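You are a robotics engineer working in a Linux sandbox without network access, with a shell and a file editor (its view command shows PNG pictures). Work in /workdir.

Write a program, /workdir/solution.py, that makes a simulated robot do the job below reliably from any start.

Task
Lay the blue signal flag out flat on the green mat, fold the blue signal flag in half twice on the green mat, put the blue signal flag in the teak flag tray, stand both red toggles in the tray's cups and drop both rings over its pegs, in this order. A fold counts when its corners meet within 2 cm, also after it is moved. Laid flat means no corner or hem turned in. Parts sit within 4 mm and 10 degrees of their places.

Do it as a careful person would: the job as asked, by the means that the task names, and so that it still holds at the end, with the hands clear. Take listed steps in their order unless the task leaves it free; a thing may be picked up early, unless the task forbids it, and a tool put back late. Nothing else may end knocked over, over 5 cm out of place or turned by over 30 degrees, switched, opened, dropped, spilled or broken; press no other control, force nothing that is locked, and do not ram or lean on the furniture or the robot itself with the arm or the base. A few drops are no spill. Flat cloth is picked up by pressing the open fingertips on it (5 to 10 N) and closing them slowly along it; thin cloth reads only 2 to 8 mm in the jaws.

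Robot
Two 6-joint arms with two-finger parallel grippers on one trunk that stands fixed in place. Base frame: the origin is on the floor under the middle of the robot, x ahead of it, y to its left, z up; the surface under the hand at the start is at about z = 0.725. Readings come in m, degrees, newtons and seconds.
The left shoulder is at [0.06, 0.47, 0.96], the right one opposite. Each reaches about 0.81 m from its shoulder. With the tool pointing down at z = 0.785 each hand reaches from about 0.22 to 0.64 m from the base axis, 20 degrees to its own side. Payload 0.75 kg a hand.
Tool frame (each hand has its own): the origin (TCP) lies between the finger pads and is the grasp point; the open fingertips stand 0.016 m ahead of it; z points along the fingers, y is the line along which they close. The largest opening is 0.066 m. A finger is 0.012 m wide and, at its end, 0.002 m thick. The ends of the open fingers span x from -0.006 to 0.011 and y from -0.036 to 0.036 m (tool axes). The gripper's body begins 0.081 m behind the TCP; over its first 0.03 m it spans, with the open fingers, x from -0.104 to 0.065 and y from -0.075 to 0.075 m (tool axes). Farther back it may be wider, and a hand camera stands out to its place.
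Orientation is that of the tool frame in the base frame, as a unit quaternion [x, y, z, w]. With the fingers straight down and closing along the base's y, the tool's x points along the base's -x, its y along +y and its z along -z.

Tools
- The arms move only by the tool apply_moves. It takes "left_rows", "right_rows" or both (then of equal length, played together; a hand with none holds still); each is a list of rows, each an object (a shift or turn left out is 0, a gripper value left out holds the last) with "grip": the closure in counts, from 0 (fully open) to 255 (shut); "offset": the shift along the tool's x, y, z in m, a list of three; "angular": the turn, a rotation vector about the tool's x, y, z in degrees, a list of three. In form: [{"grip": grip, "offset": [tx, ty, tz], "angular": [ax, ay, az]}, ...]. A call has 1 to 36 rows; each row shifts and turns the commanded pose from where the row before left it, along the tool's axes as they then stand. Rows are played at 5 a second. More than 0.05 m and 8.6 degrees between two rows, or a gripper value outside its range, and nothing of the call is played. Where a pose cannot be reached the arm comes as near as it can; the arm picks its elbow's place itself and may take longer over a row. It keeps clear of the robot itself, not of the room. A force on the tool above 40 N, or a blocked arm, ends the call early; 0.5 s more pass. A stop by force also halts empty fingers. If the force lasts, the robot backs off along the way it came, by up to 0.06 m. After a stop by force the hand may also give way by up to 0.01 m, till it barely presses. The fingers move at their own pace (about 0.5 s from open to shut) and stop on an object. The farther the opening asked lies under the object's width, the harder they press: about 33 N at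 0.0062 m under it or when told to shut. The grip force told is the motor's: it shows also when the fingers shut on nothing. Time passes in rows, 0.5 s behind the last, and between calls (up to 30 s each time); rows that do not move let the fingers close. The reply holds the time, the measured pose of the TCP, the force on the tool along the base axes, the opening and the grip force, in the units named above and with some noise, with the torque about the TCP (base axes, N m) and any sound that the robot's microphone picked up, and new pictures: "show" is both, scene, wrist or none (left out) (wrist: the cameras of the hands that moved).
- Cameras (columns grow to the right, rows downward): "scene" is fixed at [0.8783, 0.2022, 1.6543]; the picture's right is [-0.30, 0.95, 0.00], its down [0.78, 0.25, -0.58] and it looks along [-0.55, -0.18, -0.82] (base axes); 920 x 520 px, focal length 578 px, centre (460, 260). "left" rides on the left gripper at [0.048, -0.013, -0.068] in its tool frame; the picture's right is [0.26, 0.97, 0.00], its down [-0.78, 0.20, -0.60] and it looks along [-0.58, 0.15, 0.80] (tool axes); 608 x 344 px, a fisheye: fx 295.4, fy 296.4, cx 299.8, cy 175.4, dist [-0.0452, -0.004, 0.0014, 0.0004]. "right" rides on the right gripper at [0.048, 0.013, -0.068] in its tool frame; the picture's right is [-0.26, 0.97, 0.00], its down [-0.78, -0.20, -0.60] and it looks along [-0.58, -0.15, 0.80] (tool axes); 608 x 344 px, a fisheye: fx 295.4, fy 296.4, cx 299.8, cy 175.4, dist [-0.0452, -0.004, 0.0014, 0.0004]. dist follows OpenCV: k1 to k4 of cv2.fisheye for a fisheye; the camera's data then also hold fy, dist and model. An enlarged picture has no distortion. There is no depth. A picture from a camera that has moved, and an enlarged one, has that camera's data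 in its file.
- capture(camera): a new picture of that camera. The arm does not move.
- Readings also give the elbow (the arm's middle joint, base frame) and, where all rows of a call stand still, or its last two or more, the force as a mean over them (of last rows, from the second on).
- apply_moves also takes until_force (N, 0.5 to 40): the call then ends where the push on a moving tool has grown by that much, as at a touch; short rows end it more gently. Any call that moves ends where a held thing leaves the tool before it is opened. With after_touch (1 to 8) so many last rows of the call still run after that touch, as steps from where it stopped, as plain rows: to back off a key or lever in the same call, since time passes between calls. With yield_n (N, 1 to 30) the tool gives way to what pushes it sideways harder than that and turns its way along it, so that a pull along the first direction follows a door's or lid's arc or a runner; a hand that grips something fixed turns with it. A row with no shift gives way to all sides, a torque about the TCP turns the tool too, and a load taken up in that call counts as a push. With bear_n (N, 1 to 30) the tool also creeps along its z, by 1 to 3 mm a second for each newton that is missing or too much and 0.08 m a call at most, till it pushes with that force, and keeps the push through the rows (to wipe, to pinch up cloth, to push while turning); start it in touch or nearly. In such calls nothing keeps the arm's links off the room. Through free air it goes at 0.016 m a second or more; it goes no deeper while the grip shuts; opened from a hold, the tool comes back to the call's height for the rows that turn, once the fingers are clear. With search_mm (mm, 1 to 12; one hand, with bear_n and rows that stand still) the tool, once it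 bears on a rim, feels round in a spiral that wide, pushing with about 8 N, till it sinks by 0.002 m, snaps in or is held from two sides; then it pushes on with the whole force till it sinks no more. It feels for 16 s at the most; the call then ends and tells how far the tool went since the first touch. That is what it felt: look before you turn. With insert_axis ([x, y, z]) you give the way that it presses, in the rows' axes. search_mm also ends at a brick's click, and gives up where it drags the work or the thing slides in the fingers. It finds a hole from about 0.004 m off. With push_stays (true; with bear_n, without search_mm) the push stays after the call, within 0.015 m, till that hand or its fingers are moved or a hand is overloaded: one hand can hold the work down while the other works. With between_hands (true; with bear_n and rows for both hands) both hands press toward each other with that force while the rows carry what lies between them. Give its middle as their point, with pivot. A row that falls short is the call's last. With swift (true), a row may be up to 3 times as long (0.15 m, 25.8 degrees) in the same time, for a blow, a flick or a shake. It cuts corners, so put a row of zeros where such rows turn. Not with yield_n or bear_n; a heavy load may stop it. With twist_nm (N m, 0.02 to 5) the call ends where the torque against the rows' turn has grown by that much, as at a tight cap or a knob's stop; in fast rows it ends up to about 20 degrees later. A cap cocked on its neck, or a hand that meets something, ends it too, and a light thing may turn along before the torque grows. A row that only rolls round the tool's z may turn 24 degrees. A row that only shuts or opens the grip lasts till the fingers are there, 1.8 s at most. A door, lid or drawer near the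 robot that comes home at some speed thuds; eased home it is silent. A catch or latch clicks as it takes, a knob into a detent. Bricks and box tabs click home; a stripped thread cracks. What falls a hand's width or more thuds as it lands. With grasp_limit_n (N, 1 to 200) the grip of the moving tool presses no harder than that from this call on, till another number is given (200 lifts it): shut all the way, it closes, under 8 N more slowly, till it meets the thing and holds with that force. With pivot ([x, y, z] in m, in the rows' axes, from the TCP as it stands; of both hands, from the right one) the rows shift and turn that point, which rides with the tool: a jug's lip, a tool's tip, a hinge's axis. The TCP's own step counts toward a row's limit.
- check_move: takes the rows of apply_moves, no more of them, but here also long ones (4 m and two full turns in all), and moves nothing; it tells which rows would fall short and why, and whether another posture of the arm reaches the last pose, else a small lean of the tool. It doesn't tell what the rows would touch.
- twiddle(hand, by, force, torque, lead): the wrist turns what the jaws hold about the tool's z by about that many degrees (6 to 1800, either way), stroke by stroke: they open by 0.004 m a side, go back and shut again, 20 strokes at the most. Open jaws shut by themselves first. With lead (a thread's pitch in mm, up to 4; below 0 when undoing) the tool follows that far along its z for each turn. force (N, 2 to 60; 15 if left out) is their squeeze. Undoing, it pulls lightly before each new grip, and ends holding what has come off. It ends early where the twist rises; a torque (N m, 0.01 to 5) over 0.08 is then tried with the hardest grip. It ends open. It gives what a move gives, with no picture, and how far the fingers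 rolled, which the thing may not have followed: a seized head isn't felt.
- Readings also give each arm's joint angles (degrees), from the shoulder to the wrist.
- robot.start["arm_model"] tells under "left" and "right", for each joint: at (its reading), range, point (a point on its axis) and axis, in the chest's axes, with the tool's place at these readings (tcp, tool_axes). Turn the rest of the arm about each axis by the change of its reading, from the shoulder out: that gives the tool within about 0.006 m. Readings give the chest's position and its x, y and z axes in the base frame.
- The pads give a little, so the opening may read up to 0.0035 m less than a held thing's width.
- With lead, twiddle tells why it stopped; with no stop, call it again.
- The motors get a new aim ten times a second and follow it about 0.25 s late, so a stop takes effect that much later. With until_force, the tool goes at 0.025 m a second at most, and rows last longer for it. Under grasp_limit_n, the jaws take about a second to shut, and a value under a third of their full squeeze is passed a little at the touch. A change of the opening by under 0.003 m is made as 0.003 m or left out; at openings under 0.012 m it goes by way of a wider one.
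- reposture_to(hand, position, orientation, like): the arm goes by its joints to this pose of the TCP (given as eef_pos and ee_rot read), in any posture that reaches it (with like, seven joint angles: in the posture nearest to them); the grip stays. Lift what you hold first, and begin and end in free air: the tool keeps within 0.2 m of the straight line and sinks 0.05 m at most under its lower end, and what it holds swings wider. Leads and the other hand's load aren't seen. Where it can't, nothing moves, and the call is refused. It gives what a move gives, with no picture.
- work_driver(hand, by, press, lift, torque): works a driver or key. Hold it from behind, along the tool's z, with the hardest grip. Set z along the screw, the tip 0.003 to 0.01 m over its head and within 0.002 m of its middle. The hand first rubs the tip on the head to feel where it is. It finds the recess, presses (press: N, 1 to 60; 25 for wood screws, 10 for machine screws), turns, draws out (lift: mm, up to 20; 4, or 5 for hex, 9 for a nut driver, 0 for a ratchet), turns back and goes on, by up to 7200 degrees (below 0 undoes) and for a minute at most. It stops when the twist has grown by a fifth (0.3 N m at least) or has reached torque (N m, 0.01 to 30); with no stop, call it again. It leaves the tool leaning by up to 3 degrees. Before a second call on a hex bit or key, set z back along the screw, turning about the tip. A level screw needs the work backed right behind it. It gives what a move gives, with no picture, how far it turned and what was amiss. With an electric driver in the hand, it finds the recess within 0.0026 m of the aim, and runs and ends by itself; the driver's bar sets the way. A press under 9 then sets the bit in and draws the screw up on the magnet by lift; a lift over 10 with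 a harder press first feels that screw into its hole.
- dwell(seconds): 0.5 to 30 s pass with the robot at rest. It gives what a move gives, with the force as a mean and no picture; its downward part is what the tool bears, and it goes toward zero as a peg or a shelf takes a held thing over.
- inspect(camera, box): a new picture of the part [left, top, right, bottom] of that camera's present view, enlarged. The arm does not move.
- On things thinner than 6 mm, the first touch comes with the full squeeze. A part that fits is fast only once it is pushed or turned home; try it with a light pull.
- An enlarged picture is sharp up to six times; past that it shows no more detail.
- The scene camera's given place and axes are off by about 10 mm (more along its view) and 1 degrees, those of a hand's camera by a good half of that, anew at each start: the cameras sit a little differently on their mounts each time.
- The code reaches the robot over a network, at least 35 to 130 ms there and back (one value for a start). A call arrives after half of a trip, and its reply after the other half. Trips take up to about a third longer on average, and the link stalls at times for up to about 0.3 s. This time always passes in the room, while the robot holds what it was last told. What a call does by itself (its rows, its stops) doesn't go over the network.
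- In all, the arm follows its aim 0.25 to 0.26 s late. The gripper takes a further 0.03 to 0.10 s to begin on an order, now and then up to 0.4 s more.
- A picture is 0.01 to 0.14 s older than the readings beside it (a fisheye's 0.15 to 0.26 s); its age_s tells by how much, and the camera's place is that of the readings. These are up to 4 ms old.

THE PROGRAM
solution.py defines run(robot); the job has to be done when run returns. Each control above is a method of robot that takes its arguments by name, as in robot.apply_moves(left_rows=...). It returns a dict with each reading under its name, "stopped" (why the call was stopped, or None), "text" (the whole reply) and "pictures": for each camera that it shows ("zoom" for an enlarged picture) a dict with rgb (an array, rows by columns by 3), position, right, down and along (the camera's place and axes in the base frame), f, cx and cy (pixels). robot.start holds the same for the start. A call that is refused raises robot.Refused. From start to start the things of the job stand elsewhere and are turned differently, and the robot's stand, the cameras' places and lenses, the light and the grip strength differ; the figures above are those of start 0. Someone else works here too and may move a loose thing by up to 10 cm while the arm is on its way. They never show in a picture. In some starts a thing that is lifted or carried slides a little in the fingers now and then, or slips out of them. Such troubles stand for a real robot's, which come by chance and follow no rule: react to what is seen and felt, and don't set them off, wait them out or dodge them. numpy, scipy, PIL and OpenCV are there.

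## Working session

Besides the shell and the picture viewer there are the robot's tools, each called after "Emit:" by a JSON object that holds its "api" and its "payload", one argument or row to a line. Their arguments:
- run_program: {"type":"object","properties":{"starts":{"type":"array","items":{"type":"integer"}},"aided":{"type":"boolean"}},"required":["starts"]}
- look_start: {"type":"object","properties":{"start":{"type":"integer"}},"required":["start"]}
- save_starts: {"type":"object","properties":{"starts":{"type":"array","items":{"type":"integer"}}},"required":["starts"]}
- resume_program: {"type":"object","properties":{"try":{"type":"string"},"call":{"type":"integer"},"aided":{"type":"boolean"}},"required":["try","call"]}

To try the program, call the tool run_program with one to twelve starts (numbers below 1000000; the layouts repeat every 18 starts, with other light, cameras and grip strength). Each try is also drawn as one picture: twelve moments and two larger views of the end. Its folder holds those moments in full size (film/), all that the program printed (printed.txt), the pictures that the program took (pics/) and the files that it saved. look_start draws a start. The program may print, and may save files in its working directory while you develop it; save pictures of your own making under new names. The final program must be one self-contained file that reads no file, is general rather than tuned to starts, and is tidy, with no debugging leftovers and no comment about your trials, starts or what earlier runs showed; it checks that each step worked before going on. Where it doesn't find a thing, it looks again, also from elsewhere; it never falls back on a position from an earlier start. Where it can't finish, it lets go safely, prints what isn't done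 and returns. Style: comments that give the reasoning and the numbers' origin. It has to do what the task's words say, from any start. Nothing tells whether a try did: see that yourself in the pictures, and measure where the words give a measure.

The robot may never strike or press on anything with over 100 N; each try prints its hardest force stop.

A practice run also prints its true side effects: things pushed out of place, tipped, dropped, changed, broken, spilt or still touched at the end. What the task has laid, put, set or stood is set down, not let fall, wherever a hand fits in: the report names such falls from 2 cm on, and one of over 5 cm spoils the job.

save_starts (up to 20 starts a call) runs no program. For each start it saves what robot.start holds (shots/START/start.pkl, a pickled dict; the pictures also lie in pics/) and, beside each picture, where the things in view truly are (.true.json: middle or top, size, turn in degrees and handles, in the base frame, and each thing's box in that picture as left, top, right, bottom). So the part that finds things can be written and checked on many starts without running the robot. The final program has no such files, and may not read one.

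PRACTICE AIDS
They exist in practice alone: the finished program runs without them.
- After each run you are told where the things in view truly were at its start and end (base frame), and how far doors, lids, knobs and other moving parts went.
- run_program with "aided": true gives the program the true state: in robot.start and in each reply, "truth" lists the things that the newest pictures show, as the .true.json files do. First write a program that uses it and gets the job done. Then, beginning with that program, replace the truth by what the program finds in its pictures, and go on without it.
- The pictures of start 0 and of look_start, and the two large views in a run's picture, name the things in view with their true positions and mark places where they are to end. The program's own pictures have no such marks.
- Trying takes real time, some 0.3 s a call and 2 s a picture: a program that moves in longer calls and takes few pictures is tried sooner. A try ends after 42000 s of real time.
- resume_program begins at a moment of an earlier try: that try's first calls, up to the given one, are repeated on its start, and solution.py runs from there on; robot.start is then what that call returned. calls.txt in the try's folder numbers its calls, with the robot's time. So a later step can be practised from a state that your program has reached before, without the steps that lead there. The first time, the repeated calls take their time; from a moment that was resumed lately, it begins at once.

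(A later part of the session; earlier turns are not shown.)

```bash
cd /workdir; cat dev/xcommon.py; echo ------------; cat dev/x13.py
```

```text
V=START//18
FAKE=False
def corners(rig,off,stage=0):
    if FAKE and stage==1: return np.array([[.27,.19,TABLE],[.27,-.18,TABLE],[.57,-.18,TABLE],[.57,.19,TABLE]])
    if FAKE and stage==2: return np.array([[.425,.19,TABLE],[.425,-.18,TABLE],[.425,-.18,TABLE],[.425,.19,TABLE]])
    return np.c_[np.array(thing(rig.reply,'blue signal flag')[0]['own_corners'])[:,:2]+off,np.full(4,TABLE)]
def gaps(rig,tag):
    f=thing(rig.reply,'blue signal flag')
    if not f: return
    f=f[0]; C=np.array(f['own_corners']); D=np.linalg.norm(C[:,None]-C,axis=2)*1000
    log('   GAPS',tag,'t',rig.reply['t'],C.tolist(),'open',f['lies_open'],'top',f['top_z'],'| 03',((C[3]-C[0])*1000).round(),'12',((C[2]-C[1])*1000).round(),'01',((C[1]-C[0])*1000).round(),'max',D.max().round())
VIEWS=[]
def pack(v): return dict(rgb=np.clip(v.rgb,0,255).astype(np.uint8),focal=v.focal,centre=v.centre,dist=v.dist,pose=v.pose)
def shot(rig,tag,c=(0.42,0.0),half=0.27):
    v=snap(rig,tag,c,half); VIEWS.append((tag,'scene',pack(v),thing(rig.reply,'blue signal flag'))); return v
def wrist(rig,arm,tag):
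    v=rig.look(arm); keep(v,tag+arm.name[0]); VIEWS.append((tag,arm.name,pack(v),thing(rig.reply,'blue signal flag'))); return v
def viewpoint(arm,target,dist,yaw,lean):
    R=attitude(yaw,lean); d=R@unit([-0.36,arm.side*0.15,0.92]); return frame(R,target-d*dist-R@np.array([0.048,-arm.side*0.013,-0.068]))
def park(a): return frame(attitude(0),[0.27,a.side*0.42,0.93])
def check(paths,tag):
    for a,P in paths.items():
        q=a.joints; out=[]
        for T in P:
            q,ok=a.solve(T,q); out.append(f"{a.stretch(T):.3f}{'' if ok else '!!'}({np.degrees(q[3]):.0f},{np.degrees(q[4]):.0f},{np.degrees(q[5]):.0f})p{platform_gap(T)*1000:.0f}")
        log('   reach',tag,a.name[0],*out)
    if len(paths)==2: log('   handgap',[round(hand_gap(A,B)*1000) for A,B in zip(*paths.values())])
def release(rig,arms,way):
    rig.hold(arms,1,jaws={a:0.02 for a in arms})
    rig.move({a:[shifted(a.pose,way*0.04+UP*0.012),shifted(a.pose,way*0.045+UP*0.07)] for a in arms},0.08)
def run(robot):
    try: run2(robot)
    finally: pickle.dump(VIEWS,open('views.pkl','wb'))
def rel(rig,tag,w,off,bar):
    """corners relative to the hands: behind the bar, across, height"""
    f=thing(rig.reply,'blue signal flag')
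    if not f: return
    C=np.array(f[0]['own_corners'])+np.r_[off,0]; m=np.mean([tips_of(a.pose) for a in rig.arms],axis=0)
    a,b=[tips_of(a.pose) for a in rig.arms]; u=unit((a-b)*[1,1,0]); back=np.cross(u,UP)
    if back[0]<0: back=-back
    log(f"   REL {tag:10s} x{m[0]:.3f} h{(a[2]-TABLE)*1000:.0f},{(b[2]-TABLE)*1000:.0f} back",((C-m)@back*1000).round(),'across',((C-m)@u*1000).round(),'z',((C[:,2]-TABLE)*1000).round(),rig.reply['stopped'] or '')
def rolled(T,r):
    ax=unit(np.cross(T[:3,1],UP)); return tips_at(tips_of(T),turn(ax*(np.radians(r)-np.arcsin(T[2,1])))@T[:3,:3])
def rock(rig,rolls,F,rows=2):
    rig.run({a:a.line([rolled(a.pose,r)],[rows]) for a,r in rolls.items()},rest=1,push={a:-UP*F for a in rolls})
def vfit(rig,arms,F):
    d={}
    for r in (1.8,-1.8):
        rock(rig,{a:r for a in arms},F)
        for a in arms: d.setdefault(a,[]).append((slope(a),tips_of(a.pose)[2]))
    v={a:(p[0][0]+p[1][0])/2-(p[0][1]-p[1][1])/0.068 for a,p in d.items()}
    log('   VFIT',[f'{a.name[0]} {np.degrees(x):.2f}' for a,x in v.items()])
    rock(rig,{a:np.degrees(x) for a,x in v.items()},F); return v
def let_up(rig,arms):
    rig.run({a:[a.joints]*2 for a in arms},push={a:-UP*1.0 for a in arms})
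    rig.move({a:[shifted(a.pose,UP*0.004),shifted(a.pose,UP*0.008),shifted(a.pose,UP*0.035)] for a in arms},0.1)
def flatten(rig,mat,off,x0=0.27):
    L,R=rig.arms
    C=corners(rig,off); my=mat.place[1]
    eL=unit(C[3]-C[0]); eR=unit(C[2]-C[1]); s=0.135; F=6
    pL=C[0]+s*eL+0.012*np.cross(eL,UP); pR=C[1]+s*eR-0.02*np.cross(eR,UP)
    G={L:tips_at(pL,attitude(bearing(eL)-90,10)),R:tips_at(pR,attitude(bearing(eR)+90,10))}
    rig.move(lifted(G,0.08),0.22)
    press(rig,G,F,within=0.004)
    iL=(tips_of(L.pose)-C[0])@np.cross(eL,UP); iR=-(tips_of(R.pose)-C[1])@np.cross(eR,UP)
    def spread(W): return {L:tips_at([x0+s,my+W/2-iL,TABLE],attitude(-90,10)),R:tips_at([x0+s,my-W/2+iR,TABLE],attitude(90,10))}
    drag(rig,spread(0.366),F); gaps(rig,'drag')
    let_up(rig,rig.arms); gaps(rig,'FLAT')
def rel(rig,tag,off):
    f=thing(rig.reply,'blue signal flag')
    if not f: return
    C=np.array(f[0]['own_corners'])+np.r_[off,0]; m=np.mean([tips_of(a.pose) for a in rig.arms],axis=0)
    a,b=[tips_of(a.pose) for a in rig.arms]; u=unit((a-b)*[1,1,0]); back=np.cross(u,UP)
    if back[0]<0: back=-back
    log(f"   REL {tag:10s} x{m[0]:.3f} h{(a[2]-TABLE)*1000:.0f},{(b[2]-TABLE)*1000:.0f} back",((C-m)@back*1000).round(),'across',((C-m)@u*1000).round(),'z',((C[:,2]-TABLE)*1000).round(),rig.reply['stopped'] or '')
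def rel1(rig,tag,off,arm,way):
    f=thing(rig.reply,'blue signal flag')
    if not f: return
    f=f[0]; C=np.array(f['own_corners'])+np.r_[off,0]; m=tips_of(arm.pose); D=np.linalg.norm(C[:,None]-C,axis=2)*1000; ac=np.cross(UP,way); ac=ac if ac[0]>0 else -ac
    log(f"   REL {tag:9s} h{(m[2]-TABLE)*1000:.0f} back",((C-m)@-way*1000).round(),'across',((C-m)@ac*1000).round(),'z',((C[:,2]-TABLE)*1000).round(),'MAX',D.max().round(),'open',f['lies_open'],'top',f['top_z'],'w',arm.width,(rig.reply['stopped'] or '')[:50])
def close_up(rig,tag,p,r):
    c=rig.scene_view.pixels(np.array(p)); h=r/np.linalg.norm(p-rig.scene_view.eye)*rig.scene_view.focal[0]
    v=rig.look(rig.scene,np.clip([c[0]-h*1.3,c[1]-h,c[0]+h*1.3,c[1]+h],0,[919,519,919,519])); keep(v,tag); VIEWS.append((tag,'scene',pack(v),thing(rig.reply,'blue signal flag')))
def swift(rig,P): return rig.run({a:a.line(p,[1]*len(p)) for a,p in P.items()},swift=True,free=False)
def fold1(rig,mat,off,lip='sweep',bias=-0.001,inset=0.016,ex=0.335,relay=None):
    L,R=rig.arms; my=mat.place[1]
    C=corners(rig,off,1); mL=(C[0]+C[3])/2; mR=(C[1]+C[2])/2; u=unit(mL-mR); way=np.cross(UP,u)
    G={L:tips_at(mL-inset*u-bias*way,attitude(bearing(-u),0)),R:tips_at(mR+inset*u-(bias+0.002)*way,attitude(bearing(u),0))}
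    press(rig,G,10); pinch(rig,[L,R],10); C=corners(rig,off,1)
    for a,e in ((L,(0,3)),(R,(1,2))): log('   PINCH 1',a.name[0],'w',a.width,'d',[round(abs((C[i]-tips_of(a.pose))@way)*1000) for i in e])
    G={L:shifted(G[L],u*0.0015),R:shifted(G[R],-u*0.0015)}
    bar=Bar(G,way); sw=wrapped(180-bearing(way)); l=0.117; w=np.array([-1,0]); D=0.235; e=np.array([ex,my])
    rig.move(bar.path([(bar.middle,0.04),(bar.middle,l+0.03)]),0.1)
    t,te,he=(25,42,0.03) if lip=='high' else (25,15,0.014)
    def S(s,h): return (e-w*(D-s),h,sw,t+(te-t)*s/D)
    P=bar.path([S(0,l+0.03)]); check(P,'start'); rig.move(P,0.12,rest=3); rel(rig,'hang',off)
    P=bar.path([S(*x) for x in [(0.09,l-0.005),(0.175,0.06),(0.21,0.04),(0.228,max(he,0.025)),(D,he)]]); check(P,'fling'); swift(rig,P); rel(rig,'L1',off)
    if relay:
        h,dr,tl=relay; back=0.10-np.sqrt(0.112**2-h**2)*0.85
        rig.move(bar.path([(e-w*back*0.45,h*0.65,sw,20),(e-w*back,h,sw,tl)]),0.1); rel(rig,'relift',off)
        rig.move(bar.path([(e-w*(back-dr),h,sw,tl),(e-w*(back*0.45-dr),h*0.62,sw,tl*0.8),(e+w*dr,0.012,sw,10)]),0.08); rel(rig,'L1b',off)
        e=e+w*(dr-0.035)
    if lip=='sweep':
        rig.move(bar.path([(e,0.02,sw,0)]),0.05,jaws={L:0.045,R:0.045},rest=1)
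        rig.move(bar.path([(e+w*0.028,0.022,sw,0),(e+w*0.040,0.012,sw,0),(e+w*0.043,0.001,sw,0)]),0.05,free=False)
        rig.run({a:[a.joints]*2 for a in rig.arms},push={a:-UP*4 for a in rig.arms}); gaps(rig,'pat')
        let_up(rig,rig.arms)
    elif lip=='near':
        rig.move(bar.path([(e+w*0.035,0.012,sw,8)]),0.08); rig.hold([L,R],1,jaws={L:0.02,R:0.02}); rig.move(bar.path([(e+w*0.045,0.025,sw,5),(e+w*0.045,0.08,sw,0)]),0.1)
    else: release(rig,[L,R],at(w,0)*0.5)
    gaps(rig,'FOLD1')
def rel2(rig,tag,off,arm):
    f=thing(rig.reply,'blue signal flag')
    if not f: return
    f=f[0]; C=np.array(f['own_corners'])+np.r_[off,0]-UP*TABLE; m=tips_of(arm.pose)-UP*TABLE; D=np.linalg.norm(C[:,None]-C,axis=2)*1000
    log(f"   REL {tag:8s} tip",(m*1000).round(),'x',(C[:,0]*1000).round(),'y',(C[:,1]*1000).round(),'z',(C[:,2]*1000).round(),'MAX',D.max().round(),'open',f['lies_open'],'top',f['top_z'],'w',arm.width,(rig.reply['stopped'] or '')[:50])
------------
def scoop(rig,arm,T,w,F,dip):
    press(rig,{arm:rolled(T,np.degrees(dip/w))},F,opening=w,clear=0.012)
    st=[[x] for x in np.arange(w,0.0115,-0.0045)]
    stroke(rig,[arm],st+[[0,0]],F,{arm:dip/w})
def wipe(rig,arm,p,way,F=4,roll=2.0,lean=10):
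    R=attitude(bearing(way)+90,lean); T=rolled(tips_at(p,R),-roll); T=resting(T)
    rig.move({arm:shifted(T,UP*0.03)},0.15,jaws={arm:0.004}); rig.move({arm:shifted(T,UP*0.001)},0.05,free=False); bear(rig,{arm:F})
    G=rolled(shifted(arm.pose,way*0.031),-roll); rig.run({arm:arm.line([G],[6])},push={arm:-UP*F},jaws={arm:JAW},rest=1)
    log('   wipe slope',np.degrees(slope(arm)).round(1),'z',((tips_of(arm.pose)[2]-TABLE)*1000).round(1),arm.force[2],rig.reply['stopped'] or '')
    rig.run({arm:[arm.joints]},push={arm:-UP*1.0}); rig.move({arm:[shifted(arm.pose,UP*0.006),shifted(arm.pose,UP*0.03)]},0.12)
def run2(robot):
    rig=Rig(robot); L,R=rig.arms
    mat=load_cal(rig,f'/workdir/runs/010_start{START}/cal.pkl'); rig.scene_view=View(robot.start['pictures']['scene'],rig.scene)
    off=mat.place[:2]-thing(robot.start,'green mat')[0]['top'][:2]; my=mat.place[1]
    a,along,lean,F,dip,hend,diag=[(18,25,10,10,.4,8,0),(25,25,0,14,.7,20,1),(18,45,0,10,.7,8,1),(25,45,10,14,.4,20,0),(18,60,10,14,.7,20,1),(25,60,0,10,.4,8,0),
        (22,35,0,14,.4,8,0),(22,35,10,10,.7,20,1),(15,45,10,14,.7,8,0),(22,50,10,10,.5,5,1),(28,20,10,10,.5,5,0),(20,40,5,18,.6,14,1)][V%12]
    log('mode',a,along,lean,F,dip,hend,diag); a/=1000; along/=1000; hend/=1000
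    flatten(rig,mat,off); 
    rig.move({a_:shifted(a_.pose,UP*0.14+[0,a_.side*0.08,0]) for a_ in rig.arms},0.22); shot(rig,'flat'); wrist(rig,L,'flat'); wrist(rig,R,'flat')
    fold1(rig,mat,off,'near',relay=[(0.085,0.04,30),(0.10,0.04,30),(0.095,0.045,15)][V%3])
    rig.move({R:viewpoint(R,at((0.37,-0.12),TABLE),0.22,100,10),L:viewpoint(L,at((0.37,0.185),TABLE),0.15,0,5)},0.22); shot(rig,'fold1'); wrist(rig,L,'fold1'); wrist(rig,R,'fold1')
    C=corners(rig,off,2); mL=(C[0]+C[3])/2; mR=(C[1]+C[2])/2; u=unit(mL-mR); a0=np.cross(u,UP)
    corner=u*(C[0]@u)+a0*(mL@a0)+UP*TABLE; w=a+0.008
    rig.move({R:viewpoint(R,at((0.38,0.06),0.76),0.30,90,40),L:tips_at(corner-a0*along-u*0.01+UP*0.06,attitude(bearing(a0),lean))},0.22)
    for attempt in range(3):
        p=corner-a0*along-u*(a-w/2); T=tips_at(p,attitude(bearing(a0),lean))
        scoop(rig,L,T,w,F,-(dip+0.2*attempt)/1000); rel2(rig,'shut',off,L); wrist(rig,L,'shut')
        rig.move({L:shifted(T,UP*0.05-u*0.012)},0.08); rel2(rig,'up',off,L); wrist(rig,L,'up'); wrist(rig,R,'up')
        C=np.array(thing(rig.reply,'blue signal flag')[0]['own_corners'])
        if FAKE or min(C[0,2],C[3,2])>TABLE+0.04: break
        rig.move({L:shifted(T,UP*0.006)},0.08); rig.hold([L],2,jaws={L:w+0.015}); rig.move({L:shifted(T,UP*0.05)},0.1); rel2(rig,'retry',off,L)
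        C=corners(rig,off,2); corner=u*(C[0]@u)+a0*(C[0]@a0)+UP*TABLE; a+=0.004; w=a+0.008
    r=0.180-a; yo=-0.015; X=p[0]; R0=attitude(0,10); Y=np.array([0,1.,0])
    def P(y,h,tilt=0): return tips_at([X,y,TABLE+h],turn([np.radians(tilt),0,0])@R0)
    rig.move({L:P(0.20,r+0.02)},0.1)
    C=corners(rig,off,2); s=np.clip(yo-(C[1][1]+C[2][1])/2,0,0.12)
    rig.move({L:P(0.20+s,r+0.02)},0.1); rel2(rig,'dragged',off,L)
    def target():
        C=corners(rig,off,2); c=(C[1]+C[2])/2
        return np.array([X,yo]) if FAKE else np.array([c[0]-along+0.003,c[1]])
    yf=target()[1]+0.177; X=target()[0]; k=0.87
    def arc(deg): b=np.radians(deg); q=r*(1-(1-k)*np.sin(2*b)); return P(yf-q*np.sin(b),q*np.cos(b)+0.012,10*np.sin(2*b))
    rig.move({L:arc(0)},0.1); rel2(rig,'apex',off,L); wrist(rig,R,'apex'); wrist(rig,L,'apex'); shot(rig,'apex')
    check({L:[arc(d) for d in (25,50,72)]},'arc')
    rig.move({L:[arc(25),arc(50),arc(72)]},0.08); rel2(rig,'72',off,L); wrist(rig,L,'72'); wrist(rig,R,'72')
    X,y=target(); y=y+a+0.004+0.3*hend
    check({L:[P(y,hend)]},'end'); rig.move({L:[P(y+0.008,hend+0.015),P(y,hend)]},0.05); rig.settle({L:P(y,hend)},0.002,2); rel2(rig,'laid',off,L); wrist(rig,L,'laid'); wrist(rig,R,'laid')
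    rig.hold([L],3,jaws={L:0.055}); rel2(rig,'open',off,L); rig.move({L:[P(y-0.02,0.012,-3),P(y-0.055,0.008,-10),P(y-0.055,0.05,-10)]},0.06); rel2(rig,'brushed',off,L)
    rig.move({L:viewpoint(L,at((X+0.01,y),TABLE),0.16,0,10),R:viewpoint(R,at((0.38,0.0),0.73),0.25,90,40)},0.2); wrist(rig,L,'brushed'); wrist(rig,R,'brushed')
    C=corners(rig,off,2); c=(C[1]+C[2])/2 if not FAKE else at((0.40,yo),TABLE)
    tracks=[(c+[-0.08,0.055,0],-Y),(c+[-0.045,0.055,0],-Y),(c+[-0.012,0.055,0],-Y)] if not diag else [(c+[-0.06,0.055,0],-Y),(c+[-0.04,0.045,0],heading(-50))]
    for i,(q,way) in enumerate(tracks): wipe(rig,L,q,way); rel2(rig,f'wipe{i}',off,L)
    rig.move({L:viewpoint(L,at((X+0.01,y),TABLE),0.16,0,10)},0.2); rel2(rig,'FOLD2',off,L); wrist(rig,L,'fold2'); wrist(rig,R,'fold2')
    piv=c+[-0.05,0.04,0]
    rig.move({R:park(R),L:tips_at(piv+UP*0.06,attitude(80,0))},0.22)
    press(rig,{L:tips_at(piv,attitude(80,0))},5,clear=0.012,within=0.003)
    for yaw in (-10,-100): drag(rig,{L:tips_at(piv,attitude(yaw,0))},5)
    let_up(rig,[L]); rig.move({L:frame(attitude(-60,10),[0.36,0.3,0.9])},0.22); rel2(rig,'TURNED',off,L)
    v=shot(rig,'turned'); pl=Plan(v,piv-Y*0.05,np.array([0.12,0.16]),TABLE+0.008,0.002); b=pl.points[opened(is_blue(smooth(pl.rgb)),1)]
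    b=b[np.abs(b[:,0]-piv[0]-0.015)<0.03]; ye=np.percentile(b[:,1],0.5) if len(b) else piv[1]-0.13; log('fold edge',ye-piv[1])
    a3=[0.025,0.035][V%2]; w=a3+0.012; q=at((piv[0]+0.015,ye+a3-w/2),TABLE); G={R:tips_at(q,attitude(0,10))}
    rig.move({R:shifted(G[R],UP*0.06)},0.22); press(rig,G,5,opening=w,clear=0.02,within=0.002); stroke(rig,[R],[[w],[w-0.012,w-0.024,0,0]],5,{R:0.0007/w}); rig.hold([R],1); rel2(rig,'shut3',off,R); wrist(rig,R,'shut3')
    tc=at(np.array((0.408,-0.359))+off,0.731); ty=24; A=heading(ty); Lf=heading(ty+90); bar=Bar(G,-Y)
    rim=tc+0.122*Lf; end=rim-0.195*Lf; h=0.055
    B=bar.path([(q,0.025,0,10),(rim+0.035*Lf,h,ty-8,25),(rim-0.06*Lf,h,ty,20),(end,0.04,ty,5),(end,0.018,ty,5)]); check(B,'carry'); rig.move(B,0.08); rel2(rig,'in',off,R)
    rig.hold([R],2,jaws={R:0.03}); rig.move({R:[shifted(R.pose,UP*0.05),viewpoint(R,tc,0.25,ty,10)]},0.12); rel2(rig,'TRAY',off,R); wrist(rig,R,'tray')
```

```bash
cd /workdir; cat src/00_head.py src/10_geom.py src/20_arm.py
```

```text
"""Spread and fold the signal flag, stow it in the tray, then stow toggles and rings."""
import itertools

import cv2
import numpy as np
from scipy import ndimage
from scipy.optimize import least_squares
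from scipy.spatial.transform import Rotation

TABLE = 0.725                      # height of the table top, from the job sheet
MAT = np.array([0.38, 0.46])       # the green mat, measured: depth and width
TIP = 0.016                        # the fingertips stand this far ahead of the TCP
JAW = 0.066                        # largest opening
UP = np.array([0.0, 0.0, 1.0])


class Trouble(Exception):
    """A step did not work and the program has no further way to try it."""
# ---------------------------------------------------------------- geometry

def unit(v):
    v = np.asarray(v, float)
    return v / (np.linalg.norm(v, axis=-1, keepdims=True) + 1e-12)


def turn(rotvec):
    return cv2.Rodrigues(np.asarray(rotvec, float))[0]


def rotvec(R):
    return Rotation.from_matrix(R).as_rotvec()


def frame(R, p):
    T = np.eye(4)
    T[:3, :3], T[:3, 3] = R, p
    return T


def inverse(T):
    return frame(T[:3, :3].T, -T[:3, :3].T @ T[:3, 3])


def apply(T, points):
    return np.asarray(points, float) @ T[:3, :3].T + T[:3, 3]


def nudge(six):
    """A small rigid motion: rotation vector, then shift."""
    return frame(turn(six[:3]), six[3:])


def shifted(T, shift):
    return frame(T[:3, :3], T[:3, 3] + shift)


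def between(A, B, s):
    """The pose a share s of the way from A to B."""
    R = A[:3, :3] @ turn(s * rotvec(A[:3, :3].T @ B[:3, :3]))
    return frame(R, (1 - s) * A[:3, 3] + s * B[:3, 3])


def heading(degrees):
    a = np.radians(degrees)
    return np.array([np.cos(a), np.sin(a), 0.0])


def bearing(v):
    return np.degrees(np.arctan2(v[1], v[0]))


def wrapped(degrees, period=360.0):
    return (degrees + period / 2) % period - period / 2


def at(xy, z):
    return np.array([xy[0], xy[1], z], float)


def attitude(yaw, lean=0.0, roll=0.0):
    """Tool axes for fingers that point down and lean toward the bearing yaw.

    The jaws close square to that bearing, and the hand camera looks along it.
    """
    fingers_down = np.diag([-1.0, 1.0, -1.0])
    return Rotation.from_euler("ZYX", [yaw, -lean, roll], degrees=True).as_matrix() @ fingers_down


def tips_at(point, R):
    """The tool pose that puts the middle of the fingertips on a point."""
    return frame(R, np.asarray(point, float) - TIP * R[:, 2])


def tips_of(T):
    return T[:3, 3] + TIP * T[:3, 2]


# ---------------------------------------------------------------- pictures

class View:
    """A picture with its lens and the camera's calibrated pose."""

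    def __init__(self, picture, owner, joints=None):
        self.rgb = (np.asarray(picture["rgb"]) * owner.balance).astype(np.float32)
        self.focal = np.array([picture["f"], picture.get("fy", picture["f"])])
        self.centre = np.array([picture["cx"], picture["cy"]]) - 0.5
        self.dist = picture["dist"] if picture.get("model") == "fisheye" else None
        u, _, v = np.linalg.svd(np.array([picture[k] for k in ("right", "down", "along")]).T)
        self.told = frame(u @ v, picture["position"])
        self.owner, self.joints = owner, joints
        self.place()

    def place(self):
        self.pose = self.owner.camera_pose(self.told, self.joints)
        self.eye = self.pose[:3, 3]

    def _bend(self, angle):
        return 1 + sum(k * angle ** (2 * i + 2) for i, k in enumerate(self.dist))

    def own_rays(self, pixels):
        xy = (np.asarray(pixels, float) - self.centre) / self.focal
        if self.dist is None:
            return unit(np.concatenate([xy, np.ones_like(xy[..., :1])], -1))
        angle = bent = np.linalg.norm(xy, axis=-1, keepdims=True)
        for _ in range(8):
            angle = bent / self._bend(angle)
        return np.concatenate([unit(xy) * np.sin(angle), np.cos(angle)], -1)

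    def rays(self, pixels):
        return self.own_rays(pixels) @ self.pose[:3, :3].T

    def on_level(self, pixels, z):
        d = self.rays(pixels)
        return self.eye + d * (z - self.eye[2]) / np.minimum(d[..., 2:], -1e-3)

    def pixels(self, points):
        c = apply(inverse(self.pose), points)
        if self.dist is None:
            return c[..., :2] / np.maximum(c[..., 2:], 1e-3) * self.focal + self.centre
        angle = np.arctan2(np.linalg.norm(c[..., :2], axis=-1, keepdims=True), c[..., 2:])
        return unit(c[..., :2]) * angle * self._bend(angle) * self.focal + self.centre

    def shows(self, points, margin=0):
        p = self.pixels(points)
        size = np.array(self.rgb.shape[1::-1])
        return np.all((p >= margin) & (p <= size - 1 - margin), axis=-1)


class Plan:
    """A picture redrawn as seen from straight above, on the level z."""

    def __init__(self, view, middle, half, z, step=0.001):
        self.step, self.z = step, z
        self.origin = np.asarray(middle[:2], float) - half
        n = np.round(2 * np.broadcast_to(half, 2) / step).astype(int) + 1
        grid = np.stack(np.meshgrid(np.arange(n[0]), np.arange(n[1])), -1)
        self.points = self.world(grid)
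        p = view.pixels(self.points).astype(np.float32)
        self.rgb = cv2.remap(view.rgb, p[..., 0], p[..., 1], cv2.INTER_LINEAR)

    def world(self, cells):
        xy = np.asarray(cells, float) * self.step + self.origin
        return np.concatenate([xy, np.full_like(xy[..., :1], self.z)], -1)

    def cells(self, points):
        return (np.asarray(points, float)[..., :2] - self.origin) / self.step


def sample(image, pixels):
    """Bilinear values of an image at pixel positions."""
    where = [pixels[..., 1], pixels[..., 0]]
    if image.ndim == 2:
        return ndimage.map_coordinates(image, where, order=1, mode="nearest")
    return np.stack([sample(image[..., k], pixels) for k in range(image.shape[2])], -1)


def smooth(rgb, sigma=1.0):
    return cv2.GaussianBlur(rgb.astype(np.float32), (0, 0), sigma)


def edges(grey, least):
    """Sub-pixel edge points of a smooth image, with normals toward the brighter side."""
    gx, gy = cv2.Sobel(grey, cv2.CV_32F, 1, 0) / 8, cv2.Sobel(grey, cv2.CV_32F, 0, 1) / 8
    slope = np.hypot(gx, gy)
    v, u = np.nonzero(slope > least)
    p, n, here = np.c_[u, v].astype(float), unit(np.c_[gx[v, u], gy[v, u]]), slope[v, u]
    a, b = sample(slope, p - n), sample(slope, p + n)
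    crest = (here >= a) & (here > b)
    p += n * (0.5 * (a - b) / np.minimum(a + b - 2 * here, -1e-6))[:, None]
    return p[crest], n[crest]


def blobs(mask, least=1):
    """The connected parts of a mask with at least so many pixels, largest first."""
    _, labels, stats, _ = cv2.connectedComponentsWithStats(mask.astype(np.uint8))
    area = stats[:, cv2.CC_STAT_AREA]
    return [labels == i for i in np.argsort(-area) if i > 0 and area[i] >= least]


def disc(radius):
    return cv2.getStructuringElement(cv2.MORPH_ELLIPSE, (2 * radius + 1, 2 * radius + 1))


def opened(mask, radius):
    return cv2.morphologyEx(mask.astype(np.uint8), cv2.MORPH_OPEN, disc(radius)) > 0


def closed(mask, radius):
    return cv2.morphologyEx(mask.astype(np.uint8), cv2.MORPH_CLOSE, disc(radius)) > 0


def grown(mask, radius):
    return cv2.dilate(mask.astype(np.uint8), disc(radius)) > 0


def channels(rgb):
    return np.moveaxis(np.asarray(rgb, np.float32) + 1, -1, 0)


# Colours are told by ratios of the channels, which hold under any brightness.
def is_green(rgb):
    r, g, b = channels(rgb)
    return (g > 1.15 * r) & (g > 1.08 * b) & (g > 30)


def is_blue(rgb):
    r, g, b = channels(rgb)
    return (b > 1.9 * r) & (b > 1.5 * g) & (b > 40)


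def is_red(rgb):
    r, g, b = channels(rgb)
    return (r > 2.0 * g) & (r > 1.8 * b) & (g < 1.45 * b + 6) & (r > 50)
# ---------------------------------------------------------------- arms and cameras

HAND = 0.2      # from the wrist's centre to the TCP, as in the arm model
# How far each joint trails its command through friction, measured in free air.
STICTION = np.radians([0.17, 0.9, 0.5, 0.3, 0.5, 0.35])
# The torque per radian of lead, from how far the hand gives under a known push.
STIFFNESS = np.array([200.0, 200.0, 170.0, 30.0, 45.0, 30.0])


class SceneCamera:
    name = "scene"

    def __init__(self):
        self.mount, self.balance = np.zeros(6), np.ones(3)

    def camera_pose(self, told, joints):
        return told @ nudge(self.mount)


class Arm:
    """One arm: its kinematics, its calibration and the pose last commanded.

    The readings come from the motors, so the true pose is that of joints which
    stand off by small constant angles. All callers work in true poses.
    """

    def __init__(self, name, start):
        self.name, self.side = name, 1 if name == "left" else -1
        model = start["arm_model"][name]
        self.real = [j for j, axis in enumerate(model["axis"]) if np.any(axis)]
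        chest = frame(np.array(start["chest axes"]).T, start["chest position"])
        self.axes = unit(np.array(model["axis"])[self.real] @ chest[:3, :3].T)
        self.points = apply(chest, np.array(model["point"])[self.real])
        self.zero = np.radians(model["at"])[self.real]
        self.limits = np.radians(model["range"])[self.real]
        u, _, v = np.linalg.svd(np.array(model["tool_axes"]).T)
        self.home = chest @ frame(u @ v, model["tcp"])
        self.shoulder = self.points[1]
        self.offsets, self.mount, self.balance = np.zeros(6), np.zeros(6), np.ones(3)
        self.joints = self.zero
        self.read(start)
        self.command, self.grip, self.push = self.joints, 0.0, np.zeros(3)

    def read(self, reply):
        def get(key):
            return reply[f"{self.name}_{key}"]
        self.told = frame(Rotation.from_quat(get("ee_rot")).as_matrix(), get("eef_pos"))
        # The pose is read more finely than the joint angles, so these are refined from it.
        self.joints = self.solve(self.told, np.radians(get("joint angles"))[self.real])[0]
        self.width, self.force = get("grip_width"), np.array(get("ft_force"))

    def chain(self, q):
        """Tool pose, joint axes and a point on each axis at the joint angles q."""
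        T, axes, points = np.eye(4), [], []
        for axis, point, angle in zip(self.axes, self.points, q - self.zero):
            axes.append(T[:3, :3] @ axis)
            points.append(T[:3, :3] @ point + T[:3, 3])
            R = turn(axis * angle)
            T = T @ frame(R, point - R @ point)
        return T @ self.home, np.array(axes), np.array(points)

    def solve(self, goal, q=None):
        """Joint angles for a tool pose by damped Newton steps, and whether they reach it."""
        q = np.array(self.joints if q is None else q)
        for _ in range(60):
            T, axes, points = self.chain(q)
            # The hand's length weighs turns against shifts.
            miss = np.r_[goal[:3, 3] - T[:3, 3], HAND * rotvec(goal[:3, :3] @ T[:3, :3].T)]
            if np.linalg.norm(miss) < 5e-5:
                return q, True
            J = np.c_[np.cross(axes, T[:3, 3] - points), HAND * axes].T
            step = np.linalg.solve(J.T @ J + 1e-5 * np.eye(6), J.T @ miss)
            q = np.clip(q + step * min(1, 0.3 / np.abs(step).max()), *self.limits.T)
        return q, False

    def posture(self, goal):
        """The usual joint angles (elbow up, wrist bent down) for a pose, or None."""
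        azimuth = self.outward(goal[:3, 3] - HAND * goal[:3, 2])
        roll = wrapped(bearing(goal[:3, 1]) - 90 - azimuth)
        q, reached = self.solve(goal, np.radians([-self.side * azimuth, 20, 100, 0, 60,
                                                  self.side * roll]))
        return q if reached else None

    def error(self, q):
        """What turns a pose as read at the joint angles q into the true one."""
        return self.chain(q + self.offsets)[0] @ inverse(self.chain(q)[0])

    def camera_pose(self, told, joints):
        return self.error(joints) @ told @ nudge(self.mount)

    @property
    def pose(self):
        return self.chain(self.joints + self.offsets)[0]

    def outward(self, point):
        return bearing(np.asarray(point)[:2] - self.shoulder[:2])

    def stretch(self, goal):
        """Distance from shoulder to wrist; the arm is straight at 0.606 m."""
        return np.linalg.norm(goal[:3, 3] - HAND * goal[:3, 2] - self.shoulder)

    def line(self, goals, counts):
        """Joint angles (as read) along straight lines through true poses."""
        q, last, track = self.joints + self.offsets, self.pose, []
        for goal, n in zip(goals, counts):
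            for i in range(n):
                q = self.solve(between(last, goal, (i + 1) / n), q)[0]
                track.append(q - self.offsets)
            last = goal
        return track

    def bend(self, q, force):
        """The lead of each joint that makes the fingertips push with this force."""
        T, axes, points = self.chain(q)
        return np.cross(axes, tips_of(T) - points) @ force / STIFFNESS

    def commands(self, track, push):
        """Joint commands for a track: each joint is led by as much as friction holds it back.

        The push of the fingertips changes to the new one over the first rows.
        """
        lead = self.command - self.joints - self.bend(self.joints, self.push)
        last, out = self.joints, []
        for i, q in enumerate(track):
            lead = np.clip(lead + 6 * (q - last), -STICTION, STICTION)
            share = min(1, (i + 1) / min(len(track), 3))
            out.append(q + lead + self.bend(q, self.push + share * (push - self.push)))
            last = q
        self.push = push
        return out

    def reckon(self, track):
        """Correct the command, which the robot does not report, after a move in free air.

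        Pressing and stops shift it, but a joint that has just moved trails it by its stiction.
        """
        lead = self.command - self.joints
        lately = track[-1] - track[max(len(track) - 4, 0)]
        lead = np.where(np.abs(lately) > 1.5 * STICTION, np.sign(lately) * STICTION, lead)
        self.command = self.joints + np.clip(lead, -2 * STICTION, 2 * STICTION)


class Rig:
    """Both arms and the three cameras behind the robot's calls."""

    def __init__(self, robot):
        self.robot = robot
        self.left, self.right = self.arms = [Arm(n, robot.start) for n in ("left", "right")]
        self.scene = SceneCamera()
        self.reply = robot.start

    def look(self, camera, box=None):
        if box is None:
            picture = self.robot.capture(camera=camera.name)["pictures"][camera.name]
        else:
            box = [int(round(b)) for b in box]
            picture = self.robot.inspect(camera=camera.name, box=box)["pictures"]["zoom"]
        return View(picture, camera, getattr(camera, "joints", None))

    def play(self, commands, grips=None, **options):
        """Send each arm through its list of joint commands, one row each."""
        rows = {arm: [] for arm in commands}
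        for k in range(len(next(iter(commands.values())))):
            ends = {arm: (arm.chain(arm.command)[0], arm.chain(c[k])[0]) for arm, c in commands.items()}
            # A row may shift by 0.05 m and turn by 8.6 degrees; swift ones by three times that.
            scale = 3 if options.get("swift") else 1
            n = max(count_rows(A, B, 0.049 * scale, 0.148 * scale) for A, B in ends.values())
            for arm, (A, B) in ends.items():
                arm.command = commands[arm][k]
                for i in range(n):
                    step = inverse(between(A, B, i / n)) @ between(A, B, (i + 1) / n)
                    rows[arm].append({"offset": step[:3, 3].round(6).tolist(),
                                      "angular": np.degrees(rotvec(step[:3, :3])).round(4).tolist()})
                    if grips and arm in grips:
                        arm.grip = rows[arm][-1]["grip"] = float(grips[arm][k])
        for first in range(0, len(rows[arm]), 36):
            part = {a.name + "_rows": r[first:first + 36] for a, r in rows.items()}
            self.reply = self.robot.apply_moves(**part, **options)
            for arm in self.arms:
                arm.read(self.reply)
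            if self.reply["stopped"]:
                for arm in commands:
                    arm.command = arm.joints
                break
        return self.reply

    def run(self, tracks, rest=0, free=True, jaws=None, push=None, **options):
        """Follow joint tracks, while the jaws go evenly to the given openings."""
        count = len(next(iter(tracks.values())))
        grips = {arm: np.linspace(arm.grip, 255 * (1 - width / JAW), count + 1)[1:]
                 for arm, width in (jaws or {}).items()}
        commands = {arm: arm.commands(track, push[arm] if push else np.zeros(3))
                    for arm, track in tracks.items()}
        starts = {arm: arm.joints for arm in tracks}
        reply = self.play({arm: c + c[-1:] * rest for arm, c in commands.items()},
                          {arm: np.r_[g, [g[-1]] * rest] for arm, g in grips.items()}, **options)
        if free and not push and not reply["stopped"] and "bear_n" not in options:
            for arm, track in tracks.items():
                arm.reckon([starts[arm]] + track)
        return reply

    def move(self, paths, speed=0.15, **options):
        """Move on straight lines through true poses, the arms in step; speed is in m/s."""
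        paths = {arm: p if isinstance(p, list) else [p] for arm, p in paths.items()}
        counts = np.max([[count_rows(A, B, speed / 5, 0.13) for A, B in zip([arm.pose] + p, p)]
                         for arm, p in paths.items()], axis=0)
        return self.run({arm: arm.line(p, counts) for arm, p in paths.items()}, **options)

    def settle(self, goals, within=0.001, tries=6, level=False):
        """Work off what is left between the hands and their goals; level: sideways only."""
        for _ in range(tries):
            commands = {}
            for arm, goal in goals.items():
                miss = (tips_of(goal) - tips_of(arm.pose)) * [1, 1, 0.3 if level else 1]
                twist = rotvec(goal[:3, :3] @ arm.pose[:3, :3].T)
                if np.linalg.norm(miss) > within or np.linalg.norm(twist) > 0.02:
                    step = arm.line([goal], [1])[0] - arm.joints
                    lead = arm.command - arm.joints
                    # A joint that has to turn back is first freed of most of its old lead.
                    back = (np.abs(step) > 0.15 * STICTION) & (lead * np.sign(step) < 0.5 * STICTION)
                    lead = np.where(back, 0.5 * STICTION * np.sign(step), lead)
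                    commands[arm] = [arm.joints + lead + step]
            if not commands:
                return True
            self.play(commands)
        return False

    def hold(self, arms, rows, jaws=None, **options):
        """Stand still for so many rows, while the jaws go to the given openings."""
        grips = {arm: np.linspace(arm.grip, 255 * (1 - width / JAW), rows + 1)[1:]
                 for arm, width in (jaws or {}).items()}
        return self.play({arm: [arm.command] * rows for arm in arms}, grips, **options)


def count_rows(A, B, shift, twist):
    """How many rows lead from one pose to another within these steps."""
    return int(np.ceil(max(np.linalg.norm(B[:3, 3] - A[:3, 3]) / shift,
                           np.linalg.norm(rotvec(A[:3, :3].T @ B[:3, :3])) / twist, 1)))
```

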